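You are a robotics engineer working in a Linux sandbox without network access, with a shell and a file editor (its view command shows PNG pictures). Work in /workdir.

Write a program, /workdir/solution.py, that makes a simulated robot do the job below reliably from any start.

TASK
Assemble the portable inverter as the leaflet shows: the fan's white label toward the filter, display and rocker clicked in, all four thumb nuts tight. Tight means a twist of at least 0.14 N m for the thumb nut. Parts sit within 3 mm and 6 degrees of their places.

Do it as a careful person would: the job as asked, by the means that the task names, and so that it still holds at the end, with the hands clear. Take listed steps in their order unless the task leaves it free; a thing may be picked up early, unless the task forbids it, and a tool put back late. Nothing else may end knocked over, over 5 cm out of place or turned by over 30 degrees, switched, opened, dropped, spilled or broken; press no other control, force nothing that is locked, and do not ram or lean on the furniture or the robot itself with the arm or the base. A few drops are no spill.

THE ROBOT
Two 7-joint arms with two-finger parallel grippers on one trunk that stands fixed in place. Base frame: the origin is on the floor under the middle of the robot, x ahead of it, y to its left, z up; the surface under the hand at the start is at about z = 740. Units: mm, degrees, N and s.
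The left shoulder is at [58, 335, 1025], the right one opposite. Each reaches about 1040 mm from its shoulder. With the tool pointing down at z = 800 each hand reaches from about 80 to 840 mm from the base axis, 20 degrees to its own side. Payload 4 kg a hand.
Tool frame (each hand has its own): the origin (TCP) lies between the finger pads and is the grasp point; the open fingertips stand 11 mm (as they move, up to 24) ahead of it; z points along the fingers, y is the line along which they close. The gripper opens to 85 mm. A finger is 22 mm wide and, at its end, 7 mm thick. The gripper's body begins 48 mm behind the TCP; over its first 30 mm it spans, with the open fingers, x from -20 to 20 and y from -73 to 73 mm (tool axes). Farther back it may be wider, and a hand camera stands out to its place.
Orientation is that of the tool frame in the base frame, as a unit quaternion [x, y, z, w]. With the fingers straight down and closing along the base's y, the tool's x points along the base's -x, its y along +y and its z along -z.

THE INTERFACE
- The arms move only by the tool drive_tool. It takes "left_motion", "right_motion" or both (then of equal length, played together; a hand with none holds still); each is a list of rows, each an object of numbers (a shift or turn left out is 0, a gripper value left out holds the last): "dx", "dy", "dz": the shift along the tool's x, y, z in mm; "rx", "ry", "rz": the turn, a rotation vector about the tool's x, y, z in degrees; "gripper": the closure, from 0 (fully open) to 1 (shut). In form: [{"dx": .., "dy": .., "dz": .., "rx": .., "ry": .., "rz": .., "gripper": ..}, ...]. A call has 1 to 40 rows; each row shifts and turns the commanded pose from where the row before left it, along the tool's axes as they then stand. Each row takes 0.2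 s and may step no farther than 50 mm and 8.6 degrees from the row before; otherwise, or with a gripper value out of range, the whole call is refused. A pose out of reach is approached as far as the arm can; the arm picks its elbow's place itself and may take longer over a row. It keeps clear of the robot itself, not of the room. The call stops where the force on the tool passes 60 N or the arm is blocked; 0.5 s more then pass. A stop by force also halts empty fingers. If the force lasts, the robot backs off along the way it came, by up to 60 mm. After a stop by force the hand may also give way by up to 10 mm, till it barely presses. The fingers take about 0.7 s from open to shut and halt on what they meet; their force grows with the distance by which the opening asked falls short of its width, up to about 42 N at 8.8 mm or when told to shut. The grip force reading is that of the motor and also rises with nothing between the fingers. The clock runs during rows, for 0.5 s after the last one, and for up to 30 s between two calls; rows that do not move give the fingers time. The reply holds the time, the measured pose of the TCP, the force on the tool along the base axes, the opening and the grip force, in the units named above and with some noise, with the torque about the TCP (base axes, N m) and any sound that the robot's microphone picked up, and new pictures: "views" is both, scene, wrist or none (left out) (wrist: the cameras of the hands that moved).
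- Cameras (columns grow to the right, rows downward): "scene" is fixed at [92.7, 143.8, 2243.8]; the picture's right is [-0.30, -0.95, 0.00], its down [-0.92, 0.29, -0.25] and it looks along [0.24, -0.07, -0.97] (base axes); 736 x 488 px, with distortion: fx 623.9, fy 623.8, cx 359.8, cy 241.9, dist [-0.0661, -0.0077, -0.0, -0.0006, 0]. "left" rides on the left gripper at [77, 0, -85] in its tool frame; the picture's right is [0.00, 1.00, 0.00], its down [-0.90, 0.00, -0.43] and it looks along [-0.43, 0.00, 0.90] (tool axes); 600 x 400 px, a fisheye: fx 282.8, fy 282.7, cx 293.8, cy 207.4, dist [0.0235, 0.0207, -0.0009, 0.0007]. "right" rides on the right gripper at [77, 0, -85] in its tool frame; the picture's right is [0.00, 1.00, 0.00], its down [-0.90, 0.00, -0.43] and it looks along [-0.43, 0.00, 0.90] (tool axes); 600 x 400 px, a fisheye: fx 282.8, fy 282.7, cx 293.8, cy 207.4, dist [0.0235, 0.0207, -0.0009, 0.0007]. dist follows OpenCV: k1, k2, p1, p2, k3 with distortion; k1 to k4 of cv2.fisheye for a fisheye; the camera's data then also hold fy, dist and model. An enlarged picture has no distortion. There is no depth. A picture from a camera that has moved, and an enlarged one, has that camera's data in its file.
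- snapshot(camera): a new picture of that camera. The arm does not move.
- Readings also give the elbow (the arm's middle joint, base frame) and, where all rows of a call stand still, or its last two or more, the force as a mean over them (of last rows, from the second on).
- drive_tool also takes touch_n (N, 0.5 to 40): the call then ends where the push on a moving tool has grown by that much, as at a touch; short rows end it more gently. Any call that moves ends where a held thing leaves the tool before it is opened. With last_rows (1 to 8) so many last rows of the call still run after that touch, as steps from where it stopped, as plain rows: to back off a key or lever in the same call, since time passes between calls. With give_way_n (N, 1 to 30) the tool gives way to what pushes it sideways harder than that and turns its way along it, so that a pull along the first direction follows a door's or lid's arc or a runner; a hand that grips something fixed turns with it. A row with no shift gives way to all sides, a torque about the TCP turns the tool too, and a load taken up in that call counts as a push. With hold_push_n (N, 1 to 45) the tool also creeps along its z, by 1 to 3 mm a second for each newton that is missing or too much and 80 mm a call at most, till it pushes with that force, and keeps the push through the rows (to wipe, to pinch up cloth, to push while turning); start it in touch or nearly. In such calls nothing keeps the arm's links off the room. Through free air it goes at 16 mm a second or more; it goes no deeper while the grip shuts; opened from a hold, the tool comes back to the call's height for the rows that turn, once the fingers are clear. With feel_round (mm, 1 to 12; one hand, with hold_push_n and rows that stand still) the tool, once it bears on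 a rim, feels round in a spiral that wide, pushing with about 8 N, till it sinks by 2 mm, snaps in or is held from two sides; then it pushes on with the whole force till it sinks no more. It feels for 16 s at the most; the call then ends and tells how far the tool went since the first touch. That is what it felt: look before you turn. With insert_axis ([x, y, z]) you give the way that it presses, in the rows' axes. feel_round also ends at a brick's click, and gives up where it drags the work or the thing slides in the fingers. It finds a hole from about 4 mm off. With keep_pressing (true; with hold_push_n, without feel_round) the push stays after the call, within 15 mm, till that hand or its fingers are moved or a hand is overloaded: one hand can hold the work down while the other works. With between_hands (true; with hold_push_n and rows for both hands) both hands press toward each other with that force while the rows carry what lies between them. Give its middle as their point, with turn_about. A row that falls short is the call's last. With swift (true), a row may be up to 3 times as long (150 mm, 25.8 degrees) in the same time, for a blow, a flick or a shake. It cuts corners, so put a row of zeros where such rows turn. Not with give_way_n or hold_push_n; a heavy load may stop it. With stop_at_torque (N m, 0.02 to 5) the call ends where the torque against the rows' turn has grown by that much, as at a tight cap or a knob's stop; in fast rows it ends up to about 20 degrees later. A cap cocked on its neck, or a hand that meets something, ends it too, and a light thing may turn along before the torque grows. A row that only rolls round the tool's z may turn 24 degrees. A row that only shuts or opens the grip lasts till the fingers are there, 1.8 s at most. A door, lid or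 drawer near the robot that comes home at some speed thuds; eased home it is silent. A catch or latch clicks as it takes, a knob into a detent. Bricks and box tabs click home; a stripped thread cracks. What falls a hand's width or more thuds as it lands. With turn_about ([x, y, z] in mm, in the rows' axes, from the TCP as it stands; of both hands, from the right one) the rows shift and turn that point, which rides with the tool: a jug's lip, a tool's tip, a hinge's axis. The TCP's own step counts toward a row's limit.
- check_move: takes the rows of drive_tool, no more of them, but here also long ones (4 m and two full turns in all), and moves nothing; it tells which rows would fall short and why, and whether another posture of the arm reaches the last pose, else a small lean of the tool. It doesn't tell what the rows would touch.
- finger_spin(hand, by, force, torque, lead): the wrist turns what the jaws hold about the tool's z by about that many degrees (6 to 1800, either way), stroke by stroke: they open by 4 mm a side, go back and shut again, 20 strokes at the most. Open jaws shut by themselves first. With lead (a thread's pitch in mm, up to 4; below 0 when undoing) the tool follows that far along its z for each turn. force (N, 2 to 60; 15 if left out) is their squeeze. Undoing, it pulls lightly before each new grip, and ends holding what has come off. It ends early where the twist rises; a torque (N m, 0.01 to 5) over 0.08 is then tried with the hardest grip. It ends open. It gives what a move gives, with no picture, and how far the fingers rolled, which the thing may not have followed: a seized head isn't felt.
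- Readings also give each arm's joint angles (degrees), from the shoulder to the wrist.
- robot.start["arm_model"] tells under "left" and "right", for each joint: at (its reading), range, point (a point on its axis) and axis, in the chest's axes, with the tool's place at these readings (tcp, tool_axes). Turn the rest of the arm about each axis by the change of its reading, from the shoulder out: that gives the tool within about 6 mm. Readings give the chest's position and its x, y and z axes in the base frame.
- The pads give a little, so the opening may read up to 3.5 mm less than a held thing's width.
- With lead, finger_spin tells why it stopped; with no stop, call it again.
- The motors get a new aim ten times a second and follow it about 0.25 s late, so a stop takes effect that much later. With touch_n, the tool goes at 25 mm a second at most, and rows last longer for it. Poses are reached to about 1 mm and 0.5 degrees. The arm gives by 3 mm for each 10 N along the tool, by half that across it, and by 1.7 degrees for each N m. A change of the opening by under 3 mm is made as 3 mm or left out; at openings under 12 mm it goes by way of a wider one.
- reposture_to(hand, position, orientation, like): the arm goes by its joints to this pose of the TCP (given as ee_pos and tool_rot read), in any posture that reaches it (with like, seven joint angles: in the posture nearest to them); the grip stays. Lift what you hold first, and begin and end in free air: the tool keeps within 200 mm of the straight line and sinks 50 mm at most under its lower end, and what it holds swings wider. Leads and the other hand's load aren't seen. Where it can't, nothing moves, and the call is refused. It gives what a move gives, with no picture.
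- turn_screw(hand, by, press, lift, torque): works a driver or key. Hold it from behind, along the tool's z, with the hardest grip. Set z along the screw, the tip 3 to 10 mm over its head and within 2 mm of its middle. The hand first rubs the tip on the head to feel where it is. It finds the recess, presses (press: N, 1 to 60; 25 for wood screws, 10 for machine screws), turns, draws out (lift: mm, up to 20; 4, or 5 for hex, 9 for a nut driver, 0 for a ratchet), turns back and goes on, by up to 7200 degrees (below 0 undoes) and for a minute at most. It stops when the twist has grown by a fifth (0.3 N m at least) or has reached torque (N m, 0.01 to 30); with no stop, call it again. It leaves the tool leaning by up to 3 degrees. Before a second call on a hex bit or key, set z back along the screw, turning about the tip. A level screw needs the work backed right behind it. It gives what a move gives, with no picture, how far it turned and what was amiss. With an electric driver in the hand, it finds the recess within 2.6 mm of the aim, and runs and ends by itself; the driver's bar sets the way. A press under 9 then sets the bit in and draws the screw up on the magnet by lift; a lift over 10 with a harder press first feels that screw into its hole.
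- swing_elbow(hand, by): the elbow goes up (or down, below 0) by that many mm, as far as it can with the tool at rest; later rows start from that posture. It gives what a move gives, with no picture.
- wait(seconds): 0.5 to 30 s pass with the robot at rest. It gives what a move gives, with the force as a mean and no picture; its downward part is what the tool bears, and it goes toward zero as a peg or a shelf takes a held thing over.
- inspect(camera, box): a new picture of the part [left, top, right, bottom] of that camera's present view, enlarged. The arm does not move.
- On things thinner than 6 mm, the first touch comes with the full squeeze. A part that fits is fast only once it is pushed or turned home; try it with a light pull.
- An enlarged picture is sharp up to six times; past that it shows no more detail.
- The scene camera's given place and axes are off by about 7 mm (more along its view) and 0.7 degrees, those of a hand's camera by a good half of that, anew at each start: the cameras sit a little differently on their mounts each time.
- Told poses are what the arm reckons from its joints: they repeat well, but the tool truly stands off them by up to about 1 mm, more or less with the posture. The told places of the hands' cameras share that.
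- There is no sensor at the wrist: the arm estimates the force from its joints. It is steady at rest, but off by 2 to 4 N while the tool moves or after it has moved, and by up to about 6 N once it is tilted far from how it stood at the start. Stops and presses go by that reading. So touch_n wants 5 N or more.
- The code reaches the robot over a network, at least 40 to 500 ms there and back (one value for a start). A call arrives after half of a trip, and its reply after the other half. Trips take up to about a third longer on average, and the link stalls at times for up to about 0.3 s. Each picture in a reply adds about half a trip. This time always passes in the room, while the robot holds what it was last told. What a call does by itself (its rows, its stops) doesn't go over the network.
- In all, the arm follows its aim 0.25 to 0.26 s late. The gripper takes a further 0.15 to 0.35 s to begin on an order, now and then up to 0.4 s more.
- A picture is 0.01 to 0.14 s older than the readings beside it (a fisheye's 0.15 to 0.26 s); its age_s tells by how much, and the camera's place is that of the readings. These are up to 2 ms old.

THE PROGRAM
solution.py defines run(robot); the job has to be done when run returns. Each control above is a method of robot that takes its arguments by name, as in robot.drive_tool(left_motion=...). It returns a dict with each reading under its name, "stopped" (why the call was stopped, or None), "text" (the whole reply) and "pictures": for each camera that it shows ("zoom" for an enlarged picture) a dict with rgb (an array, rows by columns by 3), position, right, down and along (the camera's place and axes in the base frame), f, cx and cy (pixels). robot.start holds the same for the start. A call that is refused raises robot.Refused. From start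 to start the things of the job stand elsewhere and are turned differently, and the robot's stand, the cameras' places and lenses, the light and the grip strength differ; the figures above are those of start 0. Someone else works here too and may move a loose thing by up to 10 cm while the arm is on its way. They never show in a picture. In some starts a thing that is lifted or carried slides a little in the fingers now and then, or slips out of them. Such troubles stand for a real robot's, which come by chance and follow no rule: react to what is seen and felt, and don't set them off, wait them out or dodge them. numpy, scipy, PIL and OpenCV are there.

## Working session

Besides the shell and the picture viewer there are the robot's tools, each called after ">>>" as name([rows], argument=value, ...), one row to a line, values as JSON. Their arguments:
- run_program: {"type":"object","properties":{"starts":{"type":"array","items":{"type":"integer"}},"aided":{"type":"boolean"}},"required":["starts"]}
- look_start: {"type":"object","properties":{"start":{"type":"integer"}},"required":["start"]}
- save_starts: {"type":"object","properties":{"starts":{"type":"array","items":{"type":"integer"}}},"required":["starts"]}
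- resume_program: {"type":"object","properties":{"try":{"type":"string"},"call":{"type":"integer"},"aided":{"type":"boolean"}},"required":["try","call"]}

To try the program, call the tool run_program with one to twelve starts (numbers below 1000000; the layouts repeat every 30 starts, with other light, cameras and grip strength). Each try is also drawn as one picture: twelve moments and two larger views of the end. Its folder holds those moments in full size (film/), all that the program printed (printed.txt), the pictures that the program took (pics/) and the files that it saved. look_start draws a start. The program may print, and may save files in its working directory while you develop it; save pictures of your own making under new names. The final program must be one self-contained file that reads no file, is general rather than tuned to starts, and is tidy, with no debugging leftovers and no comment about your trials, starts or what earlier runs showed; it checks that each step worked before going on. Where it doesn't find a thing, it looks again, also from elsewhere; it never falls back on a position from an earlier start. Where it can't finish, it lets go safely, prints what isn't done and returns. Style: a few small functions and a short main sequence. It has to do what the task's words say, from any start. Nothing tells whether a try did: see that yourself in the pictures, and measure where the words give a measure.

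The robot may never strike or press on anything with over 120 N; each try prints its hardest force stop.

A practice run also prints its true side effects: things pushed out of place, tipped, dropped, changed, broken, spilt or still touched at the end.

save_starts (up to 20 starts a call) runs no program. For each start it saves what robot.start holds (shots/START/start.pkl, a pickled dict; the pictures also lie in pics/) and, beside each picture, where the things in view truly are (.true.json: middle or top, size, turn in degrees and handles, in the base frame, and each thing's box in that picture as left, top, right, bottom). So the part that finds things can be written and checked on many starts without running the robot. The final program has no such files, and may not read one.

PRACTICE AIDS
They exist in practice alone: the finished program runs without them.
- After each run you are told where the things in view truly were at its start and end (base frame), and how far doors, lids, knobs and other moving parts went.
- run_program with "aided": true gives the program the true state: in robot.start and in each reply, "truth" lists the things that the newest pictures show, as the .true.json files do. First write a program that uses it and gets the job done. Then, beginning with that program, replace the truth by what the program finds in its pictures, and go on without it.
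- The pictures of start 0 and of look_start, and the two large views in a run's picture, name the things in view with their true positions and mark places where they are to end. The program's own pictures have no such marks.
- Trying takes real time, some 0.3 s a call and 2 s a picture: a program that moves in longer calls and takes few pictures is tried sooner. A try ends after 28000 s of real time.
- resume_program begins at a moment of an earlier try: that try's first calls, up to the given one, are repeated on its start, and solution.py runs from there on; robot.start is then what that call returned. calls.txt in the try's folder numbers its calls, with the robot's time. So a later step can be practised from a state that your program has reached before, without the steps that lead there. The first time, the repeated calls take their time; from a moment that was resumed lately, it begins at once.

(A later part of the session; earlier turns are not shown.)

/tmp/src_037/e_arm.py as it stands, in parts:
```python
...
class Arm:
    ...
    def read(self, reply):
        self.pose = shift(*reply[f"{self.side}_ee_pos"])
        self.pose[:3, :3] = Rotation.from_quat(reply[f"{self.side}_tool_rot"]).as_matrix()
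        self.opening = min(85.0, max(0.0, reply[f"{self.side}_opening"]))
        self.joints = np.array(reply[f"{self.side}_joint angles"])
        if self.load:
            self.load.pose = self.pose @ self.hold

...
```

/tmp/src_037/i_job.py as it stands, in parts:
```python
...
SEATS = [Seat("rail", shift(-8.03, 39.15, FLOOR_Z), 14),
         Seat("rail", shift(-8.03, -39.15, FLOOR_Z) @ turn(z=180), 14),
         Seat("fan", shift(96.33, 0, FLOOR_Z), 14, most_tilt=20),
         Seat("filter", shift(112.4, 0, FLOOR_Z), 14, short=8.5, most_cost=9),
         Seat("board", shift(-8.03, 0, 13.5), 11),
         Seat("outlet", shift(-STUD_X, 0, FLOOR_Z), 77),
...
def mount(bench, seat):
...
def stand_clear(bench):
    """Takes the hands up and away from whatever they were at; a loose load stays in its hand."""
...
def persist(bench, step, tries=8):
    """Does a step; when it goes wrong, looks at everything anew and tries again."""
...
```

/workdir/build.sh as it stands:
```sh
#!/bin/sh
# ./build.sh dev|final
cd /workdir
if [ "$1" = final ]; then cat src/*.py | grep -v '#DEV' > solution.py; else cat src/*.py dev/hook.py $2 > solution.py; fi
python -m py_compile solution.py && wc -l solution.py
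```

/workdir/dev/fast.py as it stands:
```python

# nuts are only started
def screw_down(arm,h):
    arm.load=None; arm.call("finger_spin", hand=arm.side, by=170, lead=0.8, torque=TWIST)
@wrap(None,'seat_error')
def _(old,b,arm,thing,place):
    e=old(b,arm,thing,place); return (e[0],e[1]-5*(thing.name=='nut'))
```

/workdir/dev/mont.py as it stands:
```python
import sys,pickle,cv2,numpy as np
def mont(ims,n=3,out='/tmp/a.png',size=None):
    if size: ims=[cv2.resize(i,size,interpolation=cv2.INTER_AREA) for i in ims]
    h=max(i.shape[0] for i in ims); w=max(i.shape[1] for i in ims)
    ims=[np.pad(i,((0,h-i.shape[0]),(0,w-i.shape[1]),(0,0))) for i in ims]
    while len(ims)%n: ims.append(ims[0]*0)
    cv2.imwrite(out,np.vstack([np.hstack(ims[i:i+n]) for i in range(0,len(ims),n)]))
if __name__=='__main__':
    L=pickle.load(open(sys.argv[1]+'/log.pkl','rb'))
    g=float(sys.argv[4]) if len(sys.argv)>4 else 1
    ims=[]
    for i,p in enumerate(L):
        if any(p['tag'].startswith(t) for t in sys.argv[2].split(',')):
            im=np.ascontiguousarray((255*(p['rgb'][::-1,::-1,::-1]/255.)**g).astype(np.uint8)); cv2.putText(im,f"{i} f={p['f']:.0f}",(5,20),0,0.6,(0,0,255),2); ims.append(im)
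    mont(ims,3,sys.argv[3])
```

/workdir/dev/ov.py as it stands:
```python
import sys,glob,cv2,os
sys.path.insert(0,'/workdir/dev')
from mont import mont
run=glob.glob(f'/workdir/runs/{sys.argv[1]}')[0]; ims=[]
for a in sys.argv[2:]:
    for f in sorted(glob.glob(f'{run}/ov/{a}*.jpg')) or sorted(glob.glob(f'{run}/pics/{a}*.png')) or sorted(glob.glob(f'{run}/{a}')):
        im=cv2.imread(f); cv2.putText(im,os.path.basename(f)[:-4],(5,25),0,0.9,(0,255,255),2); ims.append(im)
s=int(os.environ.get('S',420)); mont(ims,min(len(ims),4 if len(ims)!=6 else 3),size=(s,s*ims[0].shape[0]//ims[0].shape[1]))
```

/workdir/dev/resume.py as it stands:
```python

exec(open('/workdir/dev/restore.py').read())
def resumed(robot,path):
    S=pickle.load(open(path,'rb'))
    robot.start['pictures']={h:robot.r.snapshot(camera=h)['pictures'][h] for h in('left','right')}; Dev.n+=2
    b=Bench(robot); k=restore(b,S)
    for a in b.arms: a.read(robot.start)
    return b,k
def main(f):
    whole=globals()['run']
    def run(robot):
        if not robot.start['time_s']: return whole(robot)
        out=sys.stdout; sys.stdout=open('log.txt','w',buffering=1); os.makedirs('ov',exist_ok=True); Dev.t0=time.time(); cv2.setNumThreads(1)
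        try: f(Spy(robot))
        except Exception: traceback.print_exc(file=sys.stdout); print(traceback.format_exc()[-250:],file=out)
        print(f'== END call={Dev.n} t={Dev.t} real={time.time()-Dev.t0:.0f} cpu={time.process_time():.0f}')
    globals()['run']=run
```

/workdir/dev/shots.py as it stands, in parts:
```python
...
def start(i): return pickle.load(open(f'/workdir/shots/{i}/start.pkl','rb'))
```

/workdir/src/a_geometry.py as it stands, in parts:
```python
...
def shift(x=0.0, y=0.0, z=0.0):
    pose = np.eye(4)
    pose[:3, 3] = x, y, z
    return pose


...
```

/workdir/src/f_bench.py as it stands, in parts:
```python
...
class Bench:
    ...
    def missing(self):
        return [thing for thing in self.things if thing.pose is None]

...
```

```bash
cd /workdir && cat dev/restore.py; grep -n "slipped" -B4 -A8 runs/037_start310/log.txt | cut -c1-220 | head -60; head -3 runs/037_start310/calls.txt; sed -n 443,448p runs/037_start310/calls.txt | cut -c1-200
```

```text
def restore(b,S):
    keep=[]
    for name,pose in S['things']:
        t=next(t for t in b.things if t.name==name and t not in keep); t.pose=pose; keep.append(t)
    gone=[t for t in b.things if t not in keep]
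    for seat in SEATS[:len(gone)]:
        t=next(t for t in gone if t.name==seat.name and t in b.things); b.build_in(t,seat.pose)
    b.open_table=S['bare'].copy(); b.map_room(type('S',(),dict(bare=np.zeros(GRID.shape[:2]))))
    for a,d in zip(b.arms,S['arms']): a.__dict__.update(d); a.pose=a.aim
    b.first_place=b.chassis.pose
    return len(gone)
122-  #126 t=206.2 drive_ r 7 {'touch_n': 8.0} p=[477.5, -215.5, 807.7] F=[0.5, -0.2, 0.3] op=28.8/0.1   
123-  #127 t=207.7 drive_ r 1  p=[477.3, -215.6, 807.6] F=[0.2, -0.4, 0.1] op=19.5/34.1   
124-  #128 t=209.4 drive_ r 5  p=[477.6, -216.0, 842.8] F=[-0.8, 1.2, -2.0] op=19.5/33.8   
125-  #129 t=210.8 drive_ r 5  p=[477.2, -215.6, 918.4] F=[0.1, 0.2, -1.6] op=9.5/0.1  STOP stopped in row 4 (right hand): the held thing left the tool; the commanded pose is now the measured one stopped in row 4 (right 
126:Trouble: the fan slipped from the fingers
127-WHERE persist > mount > find_place > travel > rise > move_to > feel_to > drive > call
128-  #130 t=216.3 repost r   p=[398.3, -309.8, 1077.8] F=[0.0, 1.0, 0.9] op=9.5/0.0 [-14  -2   8 110 -30  70 -89]  
129-  #131 t=218.4 drive_ r 1  p=[398.2, -309.9, 1077.5] F=[0.0, 0.6, 0.8] op=85.2/0.1   
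130-  #132 t=222.8 repost r   p=[465.5, -299.3, 1097.9] F=[-1.0, 0.3, -0.6] op=85.2/0.0 [   8   16    3   78    1   91 -159]  
131-  #133 t=227.0 repost l   p=[470.7, 419.0, 1097.9] F=[-0.2, -1.4, 0.3] op=85.2/0.0 [ -11   18    0   75    2   92 -159]  
132-  #134 t=228.3 repost l   p=[498.9, 370.8, 1098.3] F=[0.6, -1.4, 0.4] op=85.2/0.1 [  -3   22    2   70    2   94 -158]  
133-  #137 t=232.5 repost l   p=[607.3, 177.4, 1098.2] F=[0.4, -2.4, -1.0] op=85.2/0.2 [  16   44   -2   32    4  110 -158]  
134-  #140 t=235.9 repost l   p=[466.7, 10.0, 1098.2] F=[-0.6, 0.4, 1.4] op=85.2/0.0 [  40   33    1   51    2  101 -158]  
--
665-  #446 t=866.3 drive_ r 1  p=[398.2, 19.7, 768.7] F=[1.4, 1.2, 1.2] op=58.5/34.5   
666-  #447 t=868.0 drive_ r 5  p=[397.7, 20.5, 803.0] F=[1.2, 0.0, 1.4] op=58.5/34.5   
667-  #448 t=869.6 drive_ r 5  p=[397.8, 19.9, 908.6] F=[1.8, 0.9, 1.3] op=58.5/34.9   
668-  #449 t=875.3 repost r   p=[513.2, -134.5, 938.5] F=[-1.2, 0.6, 0.1] op=48.5/0.0 [ -3  30  -3 103 -50  56 119] STOP stopped (right hand): the held thing left the tool; the commanded pose is now the measured one stop
669:Trouble: the louvre slipped from the fingers
670-WHERE persist > mount > find_place > travel > swing_to > call
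671-  #450 t=886.6 repost r   p=[398.7, -310.7, 1077.8] F=[1.0, 0.0, 0.7] op=48.5/0.0 [-18  -2   5 110 -30  71 -89]  
672-  #451 t=888.1 drive_ r 1  p=[398.6, -310.8, 1077.8] F=[1.0, 0.0, 0.6] op=85.2/0.0   
673-  #452 t=892.5 repost r   p=[465.6, -299.8, 1097.4] F=[-0.7, 0.7, 0.1] op=85.2/0.0 [   5   17    0   77    2   91 -159]  
674-  #453 t=896.6 repost l   p=[471.2, 418.8, 1098.5] F=[0.7, -1.4, 1.1] op=85.2/0.1 [ -10   19    1   74    2   92 -159]  
675-  #456 t=900.2 repost l   p=[579.9, 221.2, 1098.4] F=[0.6, -1.5, 1.0] op=85.2/0.0 [  14   36    1   47    2  102 -158]  
676-  #459 t=903.6 repost l   p=[438.9, 51.5, 1098.2] F=[-0.2, -1.2, 1.6] op=85.2/0.0 [  38   26    1   64    2   96 -158]  
677-  #462 t=908.1 repost l   p=[470.4, 419.1, 1098.7] F=[0.5, -0.6, 0.4] op=85.2/0.1 [ -12   18   -1   75    2   92 -160]  
1 1.3 s drive_tool
2 5.9 s reposture_to
3 8.3 s reposture_to
443 861.7 s inspect
444 862.9 s drive_tool
445 865.0 s drive_tool
446 866.3 s drive_tool
447 868.0 s drive_tool
448 869.6 s drive_tool
```

```bash
cd /workdir && grep -n "slipped" -B4 -A4 runs/037_start311/log.txt | cut -c1-220 | head -30; grep -n "slipped" -B4 -A4 runs/037_start319/log.txt | cut -c1-220 | head -50
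```

```text
120-  #119 t=231.2 drive_ l 5  p=[467.9, 110.7, 800.6] F=[-0.2, -0.1, -1.1] op=16.1/37.9   
121-  #120 t=232.8 drive_ l 5  p=[468.2, 111.9, 906.2] F=[0.1, 0.1, -0.9] op=16.1/37.8   
122-HEARD 'thud' ['stopped', 'text', 'time_s', 'chest position', 'chest axes', 'heard', 'stopped (left hand)', 'pictures']
123-  #121 t=238.0 repost l   p=[571.0, 92.8, 910.0] F=[0.9, 0.9, 1.1] op=5.5/0.1 [ 24  41  -1  73   0  67 -29] STOP stopped (left hand): the held thing left the tool; the commanded pose is now the measured one heard: th
124:Trouble: the rail slipped from the fingers
125-WHERE persist > mount > find_place > travel > swing_to > call
126-  #122 t=241.3 repost l   p=[419.0, 393.6, 1077.6] F=[0.5, -0.4, 0.3] op=5.5/0.1 [-31   6   3 102 -30  76 -78]  
127-  #123 t=243.1 drive_ l 1  p=[419.1, 393.6, 1077.4] F=[0.5, -0.5, 0.2] op=85.2/0.0   
128-  #124 t=246.3 repost r   p=[487.0, -299.4, 1097.3] F=[-0.2, 0.7, -1.5] op=85.2/0.1 [   6   20    1   73    2   92 -159]  
135-  #138 t=220.4 drive_ r 5  p=[450.0, -239.8, 843.2] F=[-0.3, -0.3, -1.2] op=20.0/42.0   
136-  #139 t=222.0 drive_ r 5  p=[449.5, -239.9, 947.9] F=[1.0, 0.6, -0.2] op=9.2/0.1   
137-HEARD 'thud' ['stopped', 'text', 'time_s', 'chest position', 'chest axes', 'heard', 'stopped (right hand)', 'pictures']
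138-  #140 t=222.6 repost r   p=[449.7, -239.8, 948.0] F=[0.6, 0.7, -0.1] op=9.7/0.0 [ 13  18   0 104   0  58  -6] STOP stopped (right hand): the held thing left the tool; the commanded pose is now the measured one heard
139:Trouble: the fan slipped from the fingers
140-WHERE persist > mount > find_place > travel > swing_to > call
141-  #141 t=227.4 repost r   p=[454.2, -348.5, 1077.5] F=[-1.1, -0.6, 1.0] op=9.7/0.0 [-20   7   6 100 -30  73 -86]  
142-  #142 t=229.1 drive_ r 1  p=[454.2, -348.4, 1077.3] F=[-1.1, -1.0, 0.7] op=85.1/0.0   
143-  #143 t=233.5 repost r   p=[520.6, -299.3, 1097.0] F=[0.7, 0.4, -0.7] op=85.1/0.1 [   7   25    3   66    0   95 -158]  
--
892-  #684 t=1055.8 drive_ r 5  p=[838.1, -382.6, 804.1] F=[1.6, 0.1, 2.8] op=22.1/37.8   
893-  #685 t=1058.1 drive_ r 5  p=[838.0, -382.1, 909.2] F=[0.3, 0.2, 0.7] op=22.1/38.3   
894-HEARD 'thud' ['stopped', 'text', 'time_s', 'chest position', 'chest axes', 'heard', 'stopped (right hand)', 'pictures']
895-  #686 t=1060.7 repost r   p=[697.5, -109.2, 916.2] F=[-1.2, 3.2, 1.6] op=12.4/0.1 [ 22  47   1  61   7  60 -30] STOP stopped (right hand): the held thing left the tool; the commanded pose is now the measured one hea
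896:Trouble: the nut slipped from the fingers
897-WHERE persist > mount > fetch > relocate > put_down > travel > swing_to > call
898-  #687 t=1064.3 repost r   p=[454.0, -348.4, 1077.6] F=[-1.2, 0.0, 0.3] op=12.4/0.0 [-23   7   2 100 -30  72 -86]  
899-  #688 t=1066.1 drive_ r 1  p=[454.1, -348.4, 1077.4] F=[-1.2, -0.1, 0.2] op=85.1/0.1   
900-  #689 t=1070.5 repost r   p=[521.4, -299.8, 1098.3] F=[0.6, 0.5, -0.2] op=85.1/0.1 [   7   25    3   66    1   95 -158]  
```

```bash
cd /workdir && cat > dev/res_slip.py <<'X'
exec(open('/workdir/dev/resume.py').read())
CASES={875:('037_start310/hunt_471','right'),238:('037_start311/hunt_145','left'),1060:('037_start319/hunt_710','right')}
@main
def _(robot):
    key=min(CASES,key=lambda t:abs(t-robot.start['time_s'])); path,side=CASES[key]
    b,k=resumed(robot,f'/workdir/runs/{path}.pkl')
    for a in b.arms: a.aim=a.pose
    for t in b.missing(): t.last=shift(*robot.start[side+'_ee_pos'])@shift(*-t.shape.middle); print('MISSING',t.name)
    stand_clear(b); persist(b,b.survey,1)
    for seat in SEATS[k:k+1]:
        if not persist(b,lambda:mount(b,seat),3): break
    stand_clear(b)
X
cat dev/fast.py dev/res_slip.py > /tmp/x.py; ./build.sh dev /tmp/x.py
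```

```text
2300 solution.py
```

>>> resume_program(try="037_start311", call=121)

```text
start 311: the program ran to its end; ended at 414 s after 89 calls; force stops 0; side effects: none; picture: runs/038_start311/film.png
truly, at the start (base frame, mm): inverter chassis middle [594.0, 95.0, 786.0], turned -108.0 degrees; board rail middle [472.0, 104.0, 749.0], turned -91.0 degrees; board rail middle [406.0, 56.0, 749.0], turned -72.0 degrees; tested circuit board middle [461.0, 369.0, 764.0], turned 166.0 degrees; case fan middle [469.0, -101.0, 770.0], turned -107.0 degrees; air filter middle [610.0, -158.0, 777.0], turned -95.0 degrees; louvred end plate middle [618.0, -267.0, 755.0], turned -95.0 degrees; outlet end plate middle [614.0, -107.0, 785.0], turned -95.0 degrees; inverter cover middle [714.0, 463.0, 795.0], turned 173.0 degrees; thumb nut middle [507.0, -161.0, 746.0], turned 86.0 degrees; thumb nut middle [417.0, -200.0, 746.0], turned 104.0 degrees; thumb nut middle [411.0, -287.0, 746.0], turned -75.0 degrees; thumb nut middle [496.0, -363.0, 746.0], turned -36.0 degrees; display module middle [652.0, -382.0, 749.0], turned -83.0 degrees; power rocker middle [511.0, -219.0, 751.0], turned 135.0 degrees; plate stand middle [610.0, -158.0, 758.0], turned -95.0 degrees
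truly, at the end (base frame, mm): inverter chassis middle [594.0, 95.0, 786.0], turned -108.0 degrees; board rail middle [634.0, 91.0, 755.0], turned -108.0 degrees; board rail middle [406.0, 56.0, 749.0], turned -72.0 degrees; tested circuit board middle [461.0, 369.0, 764.0], turned 166.0 degrees; case fan middle [469.0, -101.0, 770.0], turned -107.0 degrees; air filter middle [610.0, -158.0, 777.0], turned -95.0 degrees; louvred end plate middle [618.0, -267.0, 755.0], turned -95.0 degrees; outlet end plate middle [614.0, -107.0, 785.0], turned -95.0 degrees; inverter cover middle [714.0, 463.0, 795.0], turned 173.0 degrees; thumb nut middle [507.0, -161.0, 746.0], turned 86.0 degrees; thumb nut middle [417.0, -200.0, 746.0], turned 104.0 degrees; thumb nut middle [411.0, -287.0, 746.0], turned -75.0 degrees; thumb nut middle [496.0, -363.0, 746.0], turned -36.0 degrees; display module middle [652.0, -382.0, 749.0], turned -83.0 degrees; power rocker middle [511.0, -219.0, 751.0], turned 135.0 degrees; plate stand middle [610.0, -158.0, 758.0], turned -95.0 degrees
```

```bash
cd /workdir; grep -v "^  #\|check" runs/038_start311/log.txt | cut -c1-260 | head -60
```

```text
MISSING rail
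HUNT rail 23
CLOSE left [518.  93. 746.] 23
HUNTED rail (array([571.,  93., 755.]), array([-0.  ,  0.01,  1.  ]))
SURVEY 39 wall -477.0 [('chassis', [595, 97, 786]), ('cover', [715, 465, 794]), ('board', [461, 370, 764]), ('stand', [609, -158, 758]), ('filter', [608, -157, 777]), ('outlet', [614, -107, 785]), ('louvre', [617, -265, 753]), ('rail', [571, 93, 755]), ('rail'
== STEP 0 rail call=39 t=348.3 real=110 cpu=47
TAKE rail left w=16.2 tilt=1 cost=2.8 lean=0 grip=[ -0.     0.    26.25   0.   180.     0.  ]
  FIT refit rail v[43] s=0.82 c=1.00 n=[174] d=[ 0.3   0.22  0.56 -0.07  0.08 -0.02]
  FIT refit rail v[47] s=0.85 c=1.00 n=[138] d=[-0.15 -0.08 -0.2  -0.5  -0.09 -0.01]
  FIT steadiness chassis v[52] s=0.80 c=0.99 n=[407] d=[-0.38 -0.47 -0.    0.    0.    0.13]
  FIT steadiness chassis v[55] s=0.78 c=1.00 n=[439] d=[-0.41 -0.47 -0.    0.    0.    0.13]
GOT free rail
  FIT refit chassis v[60] s=0.88 c=1.00 n=[236] d=[ 0.28  0.3  -0.    0.    0.    0.18]
  FIT side_view chassis v[64] s=0.71 c=1.00 n=[491] d=[-0.58 -0.81 -0.    0.    0.   -0.05]
  FIT refit rail v[62, 64] s=0.75 c=0.98 n=[93, 136] d=[-0.11 -0.03  1.24  0.03  0.36  0.16]
  FIT side_view chassis v[70] s=0.75 c=0.99 n=[517] d=[-0.7  -0.74 -0.    0.    0.   -0.07]
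  FIT refit rail v[68, 70] s=0.79 c=0.98 n=[92, 138] d=[-0.21  0.25 -1.22 -0.35 -0.73 -0.28]
  FIT side_view chassis v[75] s=0.75 c=0.99 n=[517] d=[-0.65 -0.63 -0.    0.    0.   -0.09]
  FIT refit rail v[73, 75] s=0.80 c=0.98 n=[93, 138] d=[ 0.33 -0.27  0.07 -0.02 -0.1   0.07]
HEIGHT rail True [ 0.42  0.12  0.65  0.04 -0.33  0.11] hold [ 0.07 -0.11  0.09 -0.35 -0.48 -0.05]
  FIT side_view chassis v[86] s=0.74 c=1.00 n=[416] d=[-0.78 -0.76 -0.    0.    0.   -0.04]
  FIT refit rail v[84, 86] s=0.75 c=0.99 n=[144, 200] d=[-0.04  0.03 -0.38 -0.66  0.04 -0.03]
ERROR rail -1.84 -1.68
== END call=89 t=414.4 real=165 cpu=51
```

>>> resume_program(try="037_start310", call=449)

```text
start 310: the program ran to its end; ended at 1392 s after 195 calls; force stops 0; side effects: none; picture: runs/039_start310/film.png
truly, at the start (base frame, mm): inverter chassis middle [573.0, -15.0, 786.0], turned -100.0 degrees; board rail middle [423.0, 15.0, 749.0], turned -96.0 degrees; board rail middle [357.0, -4.0, 749.0], turned 98.0 degrees; tested circuit board middle [429.0, 273.0, 764.0], turned -160.0 degrees; case fan middle [477.0, -216.0, 770.0], turned -73.0 degrees; air filter middle [588.0, -251.0, 777.0], turned -91.0 degrees; louvred end plate middle [495.0, -398.0, 750.0], turned 175.0 degrees; outlet end plate middle [589.0, -200.0, 785.0], turned -91.0 degrees; inverter cover middle [590.0, 308.0, 795.0], turned -92.0 degrees; thumb nut middle [414.0, -180.0, 746.0], turned 113.0 degrees; thumb nut middle [502.0, -276.0, 746.0], turned -81.0 degrees; thumb nut middle [341.0, -197.0, 746.0], turned 91.0 degrees; thumb nut middle [401.0, -247.0, 746.0], turned -83.0 degrees; display module middle [403.0, -459.0, 749.0], turned 130.0 degrees; power rocker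 middle [344.0, -310.0, 751.0], turned -21.0 degrees; inverter leaflet middle [822.0, 53.0, 873.0], turned -75.0 degrees
truly, at the end (base frame, mm): inverter chassis middle [577.0, 6.0, 786.0], turned -99.0 degrees; board rail middle [616.0, 7.0, 755.0], turned -99.0 degrees; board rail middle [539.0, 20.0, 755.0], turned 81.0 degrees; tested circuit board middle [578.0, 13.0, 778.0], turned 171.0 degrees; case fan middle [562.0, -89.0, 776.0], turned -100.0 degrees; air filter middle [559.0, -105.0, 776.0], turned -99.0 degrees; louvred end plate middle [537.0, -153.0, 756.0], turned 81.0 degrees; outlet end plate middle [596.0, 120.0, 784.0], turned -99.0 degrees; inverter cover middle [590.0, 308.0, 795.0], turned -92.0 degrees; thumb nut middle [418.0, -177.0, 746.0], turned 116.0 degrees; thumb nut middle [502.0, -276.0, 746.0], turned -81.0 degrees; thumb nut middle [341.0, -197.0, 746.0], turned 91.0 degrees; thumb nut middle [401.0, -247.0, 746.0], turned -83.0 degrees; display module middle [403.0, -459.0, 749.0], turned 130.0 degrees; power rocker middle [344.0, -310.0, 751.0], turned -21.0 degrees; plate stand middle [587.0, -255.0, 758.0], turned -90.0 degrees
```

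>>> resume_program(try="037_start319", call=686)

```text
start 319: the program ran to its end; ended at 1876 s after 254 calls; force stops 0; side effects: none; picture: runs/040_start319/film.png
truly, at the start (base frame, mm): inverter chassis middle [628.0, -53.0, 786.0], turned -97.0 degrees; board rail middle [515.0, -34.0, 749.0], turned -93.0 degrees; board rail middle [434.0, -3.0, 749.0], turned 84.0 degrees; tested circuit board middle [532.0, 290.0, 764.0], turned -63.0 degrees; case fan middle [448.0, -240.0, 770.0], turned -83.0 degrees; air filter middle [683.0, -308.0, 777.0], turned -90.0 degrees; louvred end plate middle [575.0, -539.0, 750.0], turned 25.0 degrees; outlet end plate middle [683.0, -257.0, 785.0], turned -90.0 degrees; inverter cover middle [708.0, 286.0, 795.0], turned -94.0 degrees; thumb nut middle [843.0, -383.0, 746.0], turned 148.0 degrees; thumb nut middle [738.0, -154.0, 746.0], turned -44.0 degrees; thumb nut middle [772.0, -199.0, 746.0], turned -159.0 degrees; thumb nut middle [504.0, -441.0, 746.0], turned -13.0 degrees; display module middle [463.0, -300.0, 749.0], turned 145.0 degrees; power rocker middle [474.0, -176.0, 751.0], turned -168.0 degrees; plate stand middle [683.0, -308.0, 758.0], turned -90.0 degrees
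truly, at the end (base frame, mm): inverter chassis middle [628.0, -53.0, 786.0], turned -97.0 degrees; louvred end plate middle [613.0, -180.0, 784.0], turned -97.0 degrees; outlet end plate middle [643.0, 62.0, 784.0], turned -97.0 degrees; inverter cover middle [629.0, -52.0, 801.0], turned -97.0 degrees; thumb nut middle [663.0, -177.0, 835.0], turned 145.0 degrees; thumb nut middle [594.0, 72.0, 835.0], turned 22.0 degrees; thumb nut middle [564.0, -165.0, 835.0], turned -161.0 degrees; display module middle [639.0, 27.0, 823.0], turned 83.0 degrees; power rocker middle [619.0, -131.0, 824.0], turned -97.0 degrees; plate stand middle [683.0, -308.0, 758.0], turned -90.0 degrees
solution.py:509: RuntimeWarning: overflow encountered in multiply
  blank[:] = np.minimum(4 * cv2.distanceTransform(blank, cv2.DIST_L2, 3), 255)
```

```bash
cd /workdir; grep -v "^  #\|check" runs/039_start310/log.txt | cut -c1-220 | head -70
```

```text
MISSING louvre
MISSING nut
HUNT louvre 23
CLOSE right [ 513.1 -134.5  780. ] 23
HUNTED louvre (array([ 532., -165.,  772.]), array([ 0.76,  0.  , -0.65]))
HUNT nut 39
CLOSE right [ 416. -177.  746.] 39
HUNTED nut (array([ 418., -176.,  747.]), array([ 0.  , -0.01,  1.  ]))
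SURVEY 55 wall -576.0 [('chassis', [573, -14, 786]), ('cover', [590, 307, 794]), ('stand', [587, -251, 758]), ('louvre', [532, -165, 772]), ('display', [404, -460, 750]), ('rocker', [344, -310, 751]), ('nut', [502, -275,
== STEP 6 louvre call=55 t=1047.2 real=163 cpu=61
TAKE louvre right w=2.5 tilt=50 cost=6.8 lean=0 grip=[  0.   -38.    15.86   0.    -0.    90.  ]
  FIT refit louvre v[59] s=0.84 c=0.96 n=[243] d=[ 0.18  0.24  0.17 -0.07  0.11 -0.05]
  FIT refit louvre v[64] s=0.72 c=0.97 n=[80] d=[ 0.84  1.04  0.66 -1.35  2.32  0.2 ]
Trouble: something is in the way of the louvre
WHERE persist > mount > fetch > hand_over > pick_up > take_hold > reach_for
HUNT chassis 93
CLOSE right [572.  -9. 746.] 93
HUNTED chassis (array([577.,   6., 786.]), array([0., 0., 1.]))
HUNT louvre 109
CLOSE right [ 538.2  -151.92  758.28] 109
HUNTED louvre (array([ 538., -151.,  758.]), array([ 0.98, -0.  , -0.21]))
SURVEY 125 wall -576.0 [('chassis', [577, 6, 786]), ('cover', [590, 307, 794]), ('stand', [587, -254, 758]), ('louvre', [538, -151, 758]), ('display', [404, -460, 750]), ('rocker', [344, -310, 751]), ('nut', [502, -275, 
== STEP 6 louvre call=125 t=1242.2 real=351 cpu=126
TAKE louvre right w=14.1 tilt=18 cost=5.9 lean=0 grip=[ 32.03  22.08  51.03   0.   -60.     0.  ]
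  FIT refit louvre v[129] s=0.90 c=0.94 n=[180] d=[-0.07  0.24 -0.06  0.    0.18 -0.08]
  FIT refit louvre v[133] s=0.81 c=0.96 n=[111] d=[ 0.18 -0.05 -0.14 -0.1  -0.08  0.07]
  FIT steadiness chassis v[138] s=0.69 c=0.82 n=[362] d=[ 0.45  1.09 -0.    0.    0.   -0.17]
  FIT steadiness chassis v[141] s=0.36 c=0.54 n=[428] d=[-2.89 -2.18 -0.    0.    0.   -1.1 ]
GOT STUCK louvre
Trouble: the louvre sticks in the chassis
WHERE persist > mount > fetch > relocate > pick_up
SURVEY 171 wall -576.0 [('chassis', [577, 6, 786]), ('cover', [590, 307, 794]), ('stand', [587, -254, 758]), ('louvre', [538, -152, 758]), ('display', [404, -459, 750]), ('rocker', [345, -310, 751]), ('nut', [503, -275, 
== STEP 6 louvre call=171 t=1332.3 real=422 cpu=133
TAKE louvre right w=58.3 tilt=16 cost=4.6 lean=0 grip=[ 27.68   0.    53.54   0.   -60.     0.  ]
  FIT refit louvre v[175] s=0.93 c=0.92 n=[180] d=[ 0.25  0.25 -0.36 -0.13  0.95 -0.06]
  FIT refit louvre v[179] s=0.88 c=0.93 n=[166] d=[ 0.08 -0.02 -0.12 -0.   -0.11  0.01]
  FIT steadiness chassis v[184] s=0.71 c=0.81 n=[391] d=[ 1.06  0.84 -0.    0.    0.    0.03]
  FIT steadiness chassis v[187] s=0.36 c=0.62 n=[411] d=[-1.04  1.09 -0.    0.    0.    0.19]
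GOT STUCK louvre
Trouble: the louvre sticks in the chassis
WHERE persist > mount > fetch > relocate > pick_up
== END call=195 t=1391.9 real=471 cpu=135
```

```bash
cd /workdir && grep -v "^  #\|check" runs/040_start319/log.txt | cut -c1-220 | head -70
```

```text
MISSING nut
HUNT nut 23
CLOSE right [ 697.4 -109.4  780. ] 23
CLOSE right [710. -78. 758.] 39
CLOSE right [ 899. -339.  746.] 54
CLOSE right [ 807.83 -256.58  750.3 ] 68
HUNTED nut (array([712., -78., 751.]), array([0.17, 0.99, 0.  ]))
SURVEY 84 wall -627.0 [('chassis', [629, -56, 797]), ('stand', [684, -308, 758]), ('nut', [712, -78, 751])]
== STEP 13 nut call=84 t=1305.2 real=226 cpu=91
Trouble: no hand gets at the nut
WHERE persist > mount > fetch > make_room
HUNT nut 108
CLOSE right [711.53 -78.41 750.93] 108
CLOSE right [ 814.29 -256.41  750.3 ] 123
CLOSE right [ 773. -165.  854.] 139
CLOSE left [962. 180. 746.] 155
HUNTED nut (array([712., -79., 751.]), array([-0., -1., -0.]))
SURVEY 169 wall -627.0 [('chassis', [629, -55, 797]), ('stand', [683, -308, 758]), ('nut', [712, -79, 751])]
== STEP 13 nut call=169 t=1592.1 real=463 cpu=180
Trouble: no hand gets at the nut
WHERE persist > mount > fetch > make_room
HUNT nut 193
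CLOSE right [711.86 -78.5  750.91] 193
CLOSE right [ 800. -171.  854.] 208
CLOSE left [965. 174. 746.] 224
CLOSE left [947. 177. 770.] 238
HUNTED nut (array([712., -79., 751.]), array([ 0., -1.,  0.]))
SURVEY 252 wall -627.0 [('chassis', [629, -55, 797]), ('stand', [684, -308, 758]), ('nut', [712, -79, 751])]
== STEP 13 nut call=252 t=1866.3 real=678 cpu=255
Trouble: no hand gets at the nut
WHERE persist > mount > fetch > make_room
== END call=254 t=1875.5 real=682 cpu=256
```

```bash
cd /workdir && awk '/== STEP 6/{c++} c==1' runs/039_start310/log.txt | grep -v check | cut -c1-260 | head -22; awk '/== STEP 6/{c++} c==2' runs/039_start310/log.txt | grep -v check | cut -c1-260 | head -24; ls runs/039_start310/ov | head -50
```

```text
== STEP 6 louvre call=55 t=1047.2 real=163 cpu=61
TAKE louvre right w=2.5 tilt=50 cost=6.8 lean=0 grip=[  0.   -38.    15.86   0.    -0.    90.  ]
  #56 t=1053.5 repost l   p=[398.2, 282.6, 1077.9] F=[1.7, 1.1, -0.3] op=85.2/0.0 [-18  -3  -1 111 -30  68 -93]  
  #57 t=1064.8 repost r   p=[488.2, -202.8, 926.5] F=[-1.6, -0.1, -0.7] op=85.2/0.1 [-16  32  -1 112 -58  62  48]  
  FIT refit louvre v[59] s=0.84 c=0.96 n=[243] d=[ 0.18  0.24  0.17 -0.07  0.11 -0.05]
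  #60 t=1068.2 drive_ r 1  p=[488.2, -202.8, 926.5] F=[-1.6, -0.4, -0.9] op=11.2/0.2   
  #61 t=1070.5 drive_ r 8  p=[488.6, -203.5, 801.4] F=[-1.2, -0.2, 7.3] op=12.8/0.1   
  #62 t=1071.4 drive_ r 1  p=[488.4, -203.4, 799.9] F=[-3.3, -2.5, 13.3] op=13.5/4.1   
  FIT refit louvre v[64] s=0.72 c=0.97 n=[80] d=[ 0.84  1.04  0.66 -1.35  2.32  0.2 ]
  #65 t=1074.0 drive_ r 1  p=[489.2, -200.4, 795.5] F=[-3.1, -2.9, 11.6] op=13.5/3.4   
  #66 t=1075.9 drive_ r 7 {'touch_n': 8.0} p=[492.1, -190.1, 788.4] F=[0.0, -0.5, -0.4] op=16.0/0.1  STOP stopped in row 6 (right hand): the force on the tool changed by as much as was asked; the commanded pose now lies on the row's line, as far along as the t
Trouble: something is in the way of the louvre
WHERE persist > mount > fetch > hand_over > pick_up > take_hold > reach_for
  #67 t=1077.3 drive_ r 1  p=[491.7, -190.8, 787.5] F=[-0.9, -1.1, -1.0] op=24.8/0.0   
  #68 t=1078.6 drive_ r 3  p=[487.9, -214.1, 804.6] F=[-0.6, 0.3, -0.5] op=24.8/0.1   
  #69 t=1080.2 drive_ r 5  p=[487.6, -213.0, 912.5] F=[-1.1, -0.9, -0.7] op=24.8/0.1   
  #70 t=1088.3 repost r   p=[398.1, -310.4, 1077.2] F=[-1.4, 0.0, -0.6] op=24.8/0.0 [-18  -2   5 110 -30  70 -88]  
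  #71 t=1090.0 drive_ r 1  p=[398.2, -310.5, 1077.2] F=[-1.1, -0.1, -0.5] op=85.2/0.1   
  #72 t=1094.4 repost r   p=[464.9, -299.5, 1097.6] F=[-0.1, -0.6, -0.3] op=85.2/0.0 [   5   16    0   78    2   91 -160]  
  #73 t=1098.7 repost l   p=[470.2, 419.1, 1097.6] F=[1.7, -2.6, 1.3] op=85.2/0.0 [ -10   18    1   75    2   92 -159]  
  #74 t=1100.1 repost l   p=[498.5, 370.1, 1097.7] F=[0.3, -1.1, 1.5] op=85.2/0.0 [  -3   21    2   71    1   93 -158]  
  #77 t=1104.1 repost l   p=[606.8, 177.1, 1098.4] F=[0.0, -1.2, 0.3] op=85.2/0.1 [  16   44   -1   32    3  110 -158]  
== STEP 6 louvre call=125 t=1242.2 real=351 cpu=126
TAKE louvre right w=14.1 tilt=18 cost=5.9 lean=0 grip=[ 32.03  22.08  51.03   0.   -60.     0.  ]
  #126 t=1247.9 repost l   p=[402.9, 302.5, 1077.2] F=[0.8, -1.8, 0.1] op=85.2/0.0 [-21  -2  -1 109 -30  70 -90]  
  #127 t=1261.1 repost r   p=[560.8, -145.6, 894.2] F=[-1.9, -0.9, 0.1] op=85.2/0.1 [ 11  35   1  90 -22  51  84]  
  FIT refit louvre v[129] s=0.90 c=0.94 n=[180] d=[-0.07  0.24 -0.06  0.    0.18 -0.08]
  #130 t=1264.4 drive_ r 1  p=[561.1, -145.4, 894.0] F=[-1.0, -1.3, 0.3] op=22.8/0.0   
  #131 t=1266.1 drive_ r 5  p=[561.2, -145.7, 804.3] F=[-1.8, -0.5, 0.0] op=22.8/0.2   
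  FIT refit louvre v[133] s=0.81 c=0.96 n=[111] d=[ 0.18 -0.05 -0.14 -0.1  -0.08  0.07]
  #134 t=1268.5 drive_ r 1  p=[560.8, -144.9, 801.2] F=[-1.8, -0.9, -0.2] op=22.8/0.1   
  #135 t=1270.6 drive_ r 7 {'touch_n': 8.0} p=[562.3, -137.0, 777.7] F=[-0.8, 0.0, -0.2] op=22.8/0.0   
  #136 t=1271.9 drive_ r 1  p=[562.5, -137.2, 777.9] F=[-0.9, -0.4, 1.4] op=14.5/36.9   
  FIT steadiness chassis v[138] s=0.69 c=0.82 n=[362] d=[ 0.45  1.09 -0.    0.    0.   -0.17]
  #139 t=1275.7 drive_ r 7  p=[562.7, -137.3, 802.9] F=[-1.3, 0.5, -5.6] op=14.5/36.6   
  FIT steadiness chassis v[141] s=0.36 c=0.54 n=[428] d=[-2.89 -2.18 -0.    0.    0.   -1.1 ]
  #142 t=1280.0 drive_ r 9 {'touch_n': 8.0} p=[562.5, -137.5, 778.4] F=[-0.4, -0.8, -4.4] op=14.5/36.7   
GOT STUCK louvre
  #143 t=1281.1 drive_ r 1  p=[563.2, -136.6, 779.0] F=[-0.6, -0.2, -0.8] op=23.2/0.1   
  #144 t=1282.3 drive_ r 3  p=[562.2, -144.7, 806.6] F=[-1.8, -0.1, -1.0] op=23.2/0.1   
Trouble: the louvre sticks in the chassis
WHERE persist > mount > fetch > relocate > pick_up
  #145 t=1283.4 drive_ r 1  p=[562.0, -144.5, 806.3] F=[-1.7, 0.0, -1.0] op=32.5/0.2   
  #146 t=1284.7 drive_ r 3  p=[560.7, -153.4, 832.9] F=[-0.2, -0.3, -2.4] op=32.5/0.1   
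  #147 t=1286.2 drive_ r 3  p=[561.3, -152.9, 906.7] F=[-1.2, 0.2, -0.3] op=32.5/0.1   
  #148 t=1295.9 repost r   p=[402.5, -290.2, 1077.3] F=[-1.7, 0.4, -0.5] op=32.5/0.1 [ -8  -3   9 111 -30  68 -92]  
007_survey.jpg
010_survey.jpg
013_survey.jpg
016_survey.jpg
019_survey.jpg
022_survey.jpg
026_survey.jpg
028_hunt.jpg
031_survey.jpg
033_hunt.jpg
036_survey.jpg
038_hunt.jpg
042_survey.jpg
044_hunt.jpg
047_survey.jpg
049_hunt.jpg
052_survey.jpg
054_hunt.jpg
059_louvre.jpg
064_louvre.jpg
076_survey.jpg
079_survey.jpg
082_survey.jpg
086_survey.jpg
089_survey.jpg
092_survey.jpg
096_survey.jpg
098_hunt.jpg
101_survey.jpg
103_hunt.jpg
106_survey.jpg
108_hunt.jpg
112_survey.jpg
114_hunt.jpg
117_survey.jpg
119_hunt.jpg
122_survey.jpg
124_hunt.jpg
129_louvre.jpg
133_louvre.jpg
138_chassis.jpg
141_chassis.jpg
154_survey.jpg
157_survey.jpg
160_survey.jpg
164_survey.jpg
167_survey.jpg
170_survey.jpg
175_louvre.jpg
179_louvre.jpg
```

View /workdir/runs/039_start310/film.png

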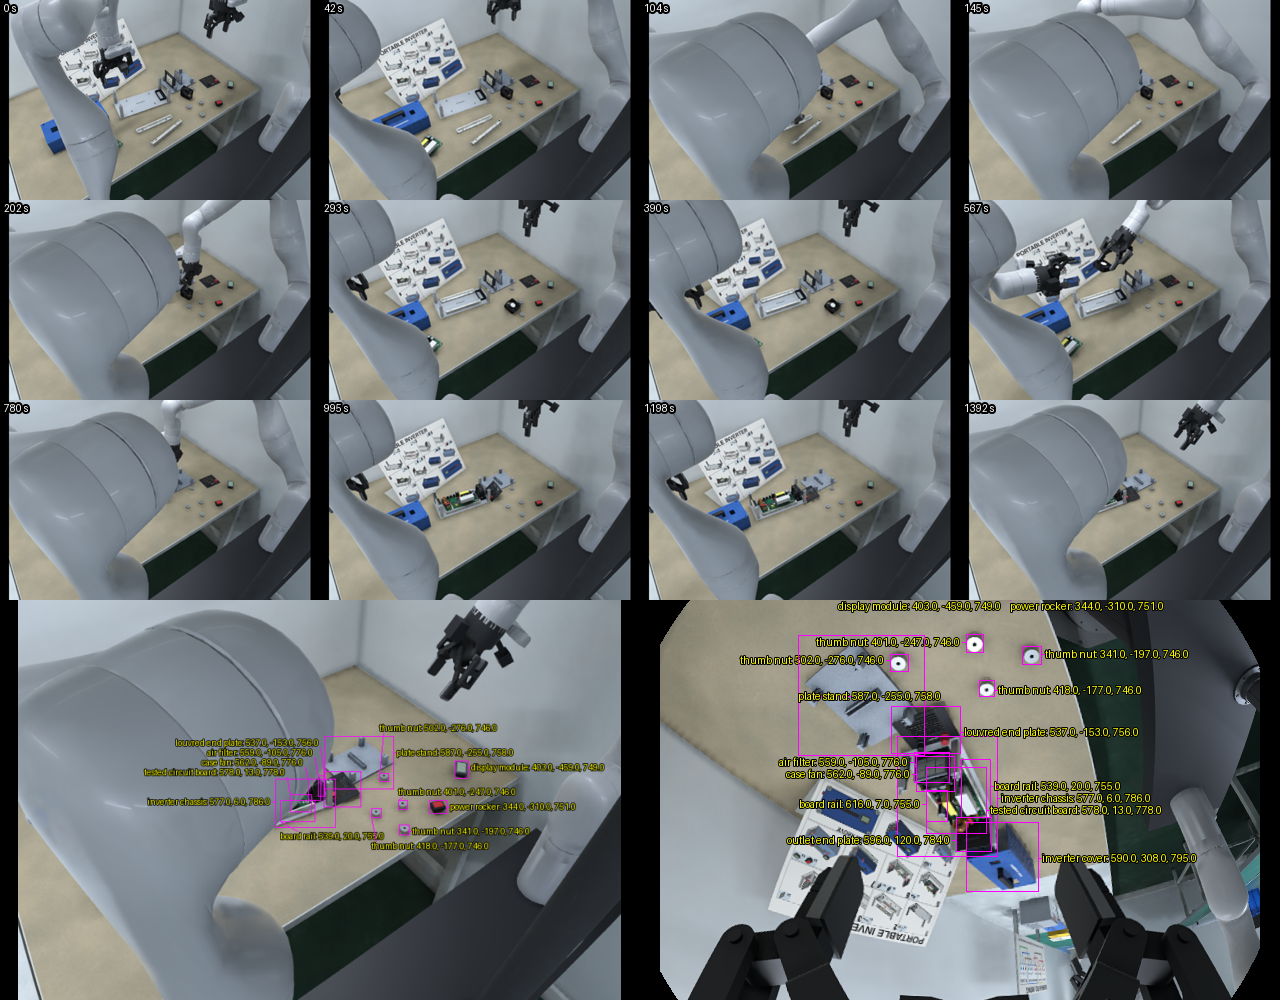

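```bash
cd /workdir && S=420 python dev/ov.py 039_start310 028 033 038 059 064 114 119 124 129 138 141 187
```

```text
(no output)
```

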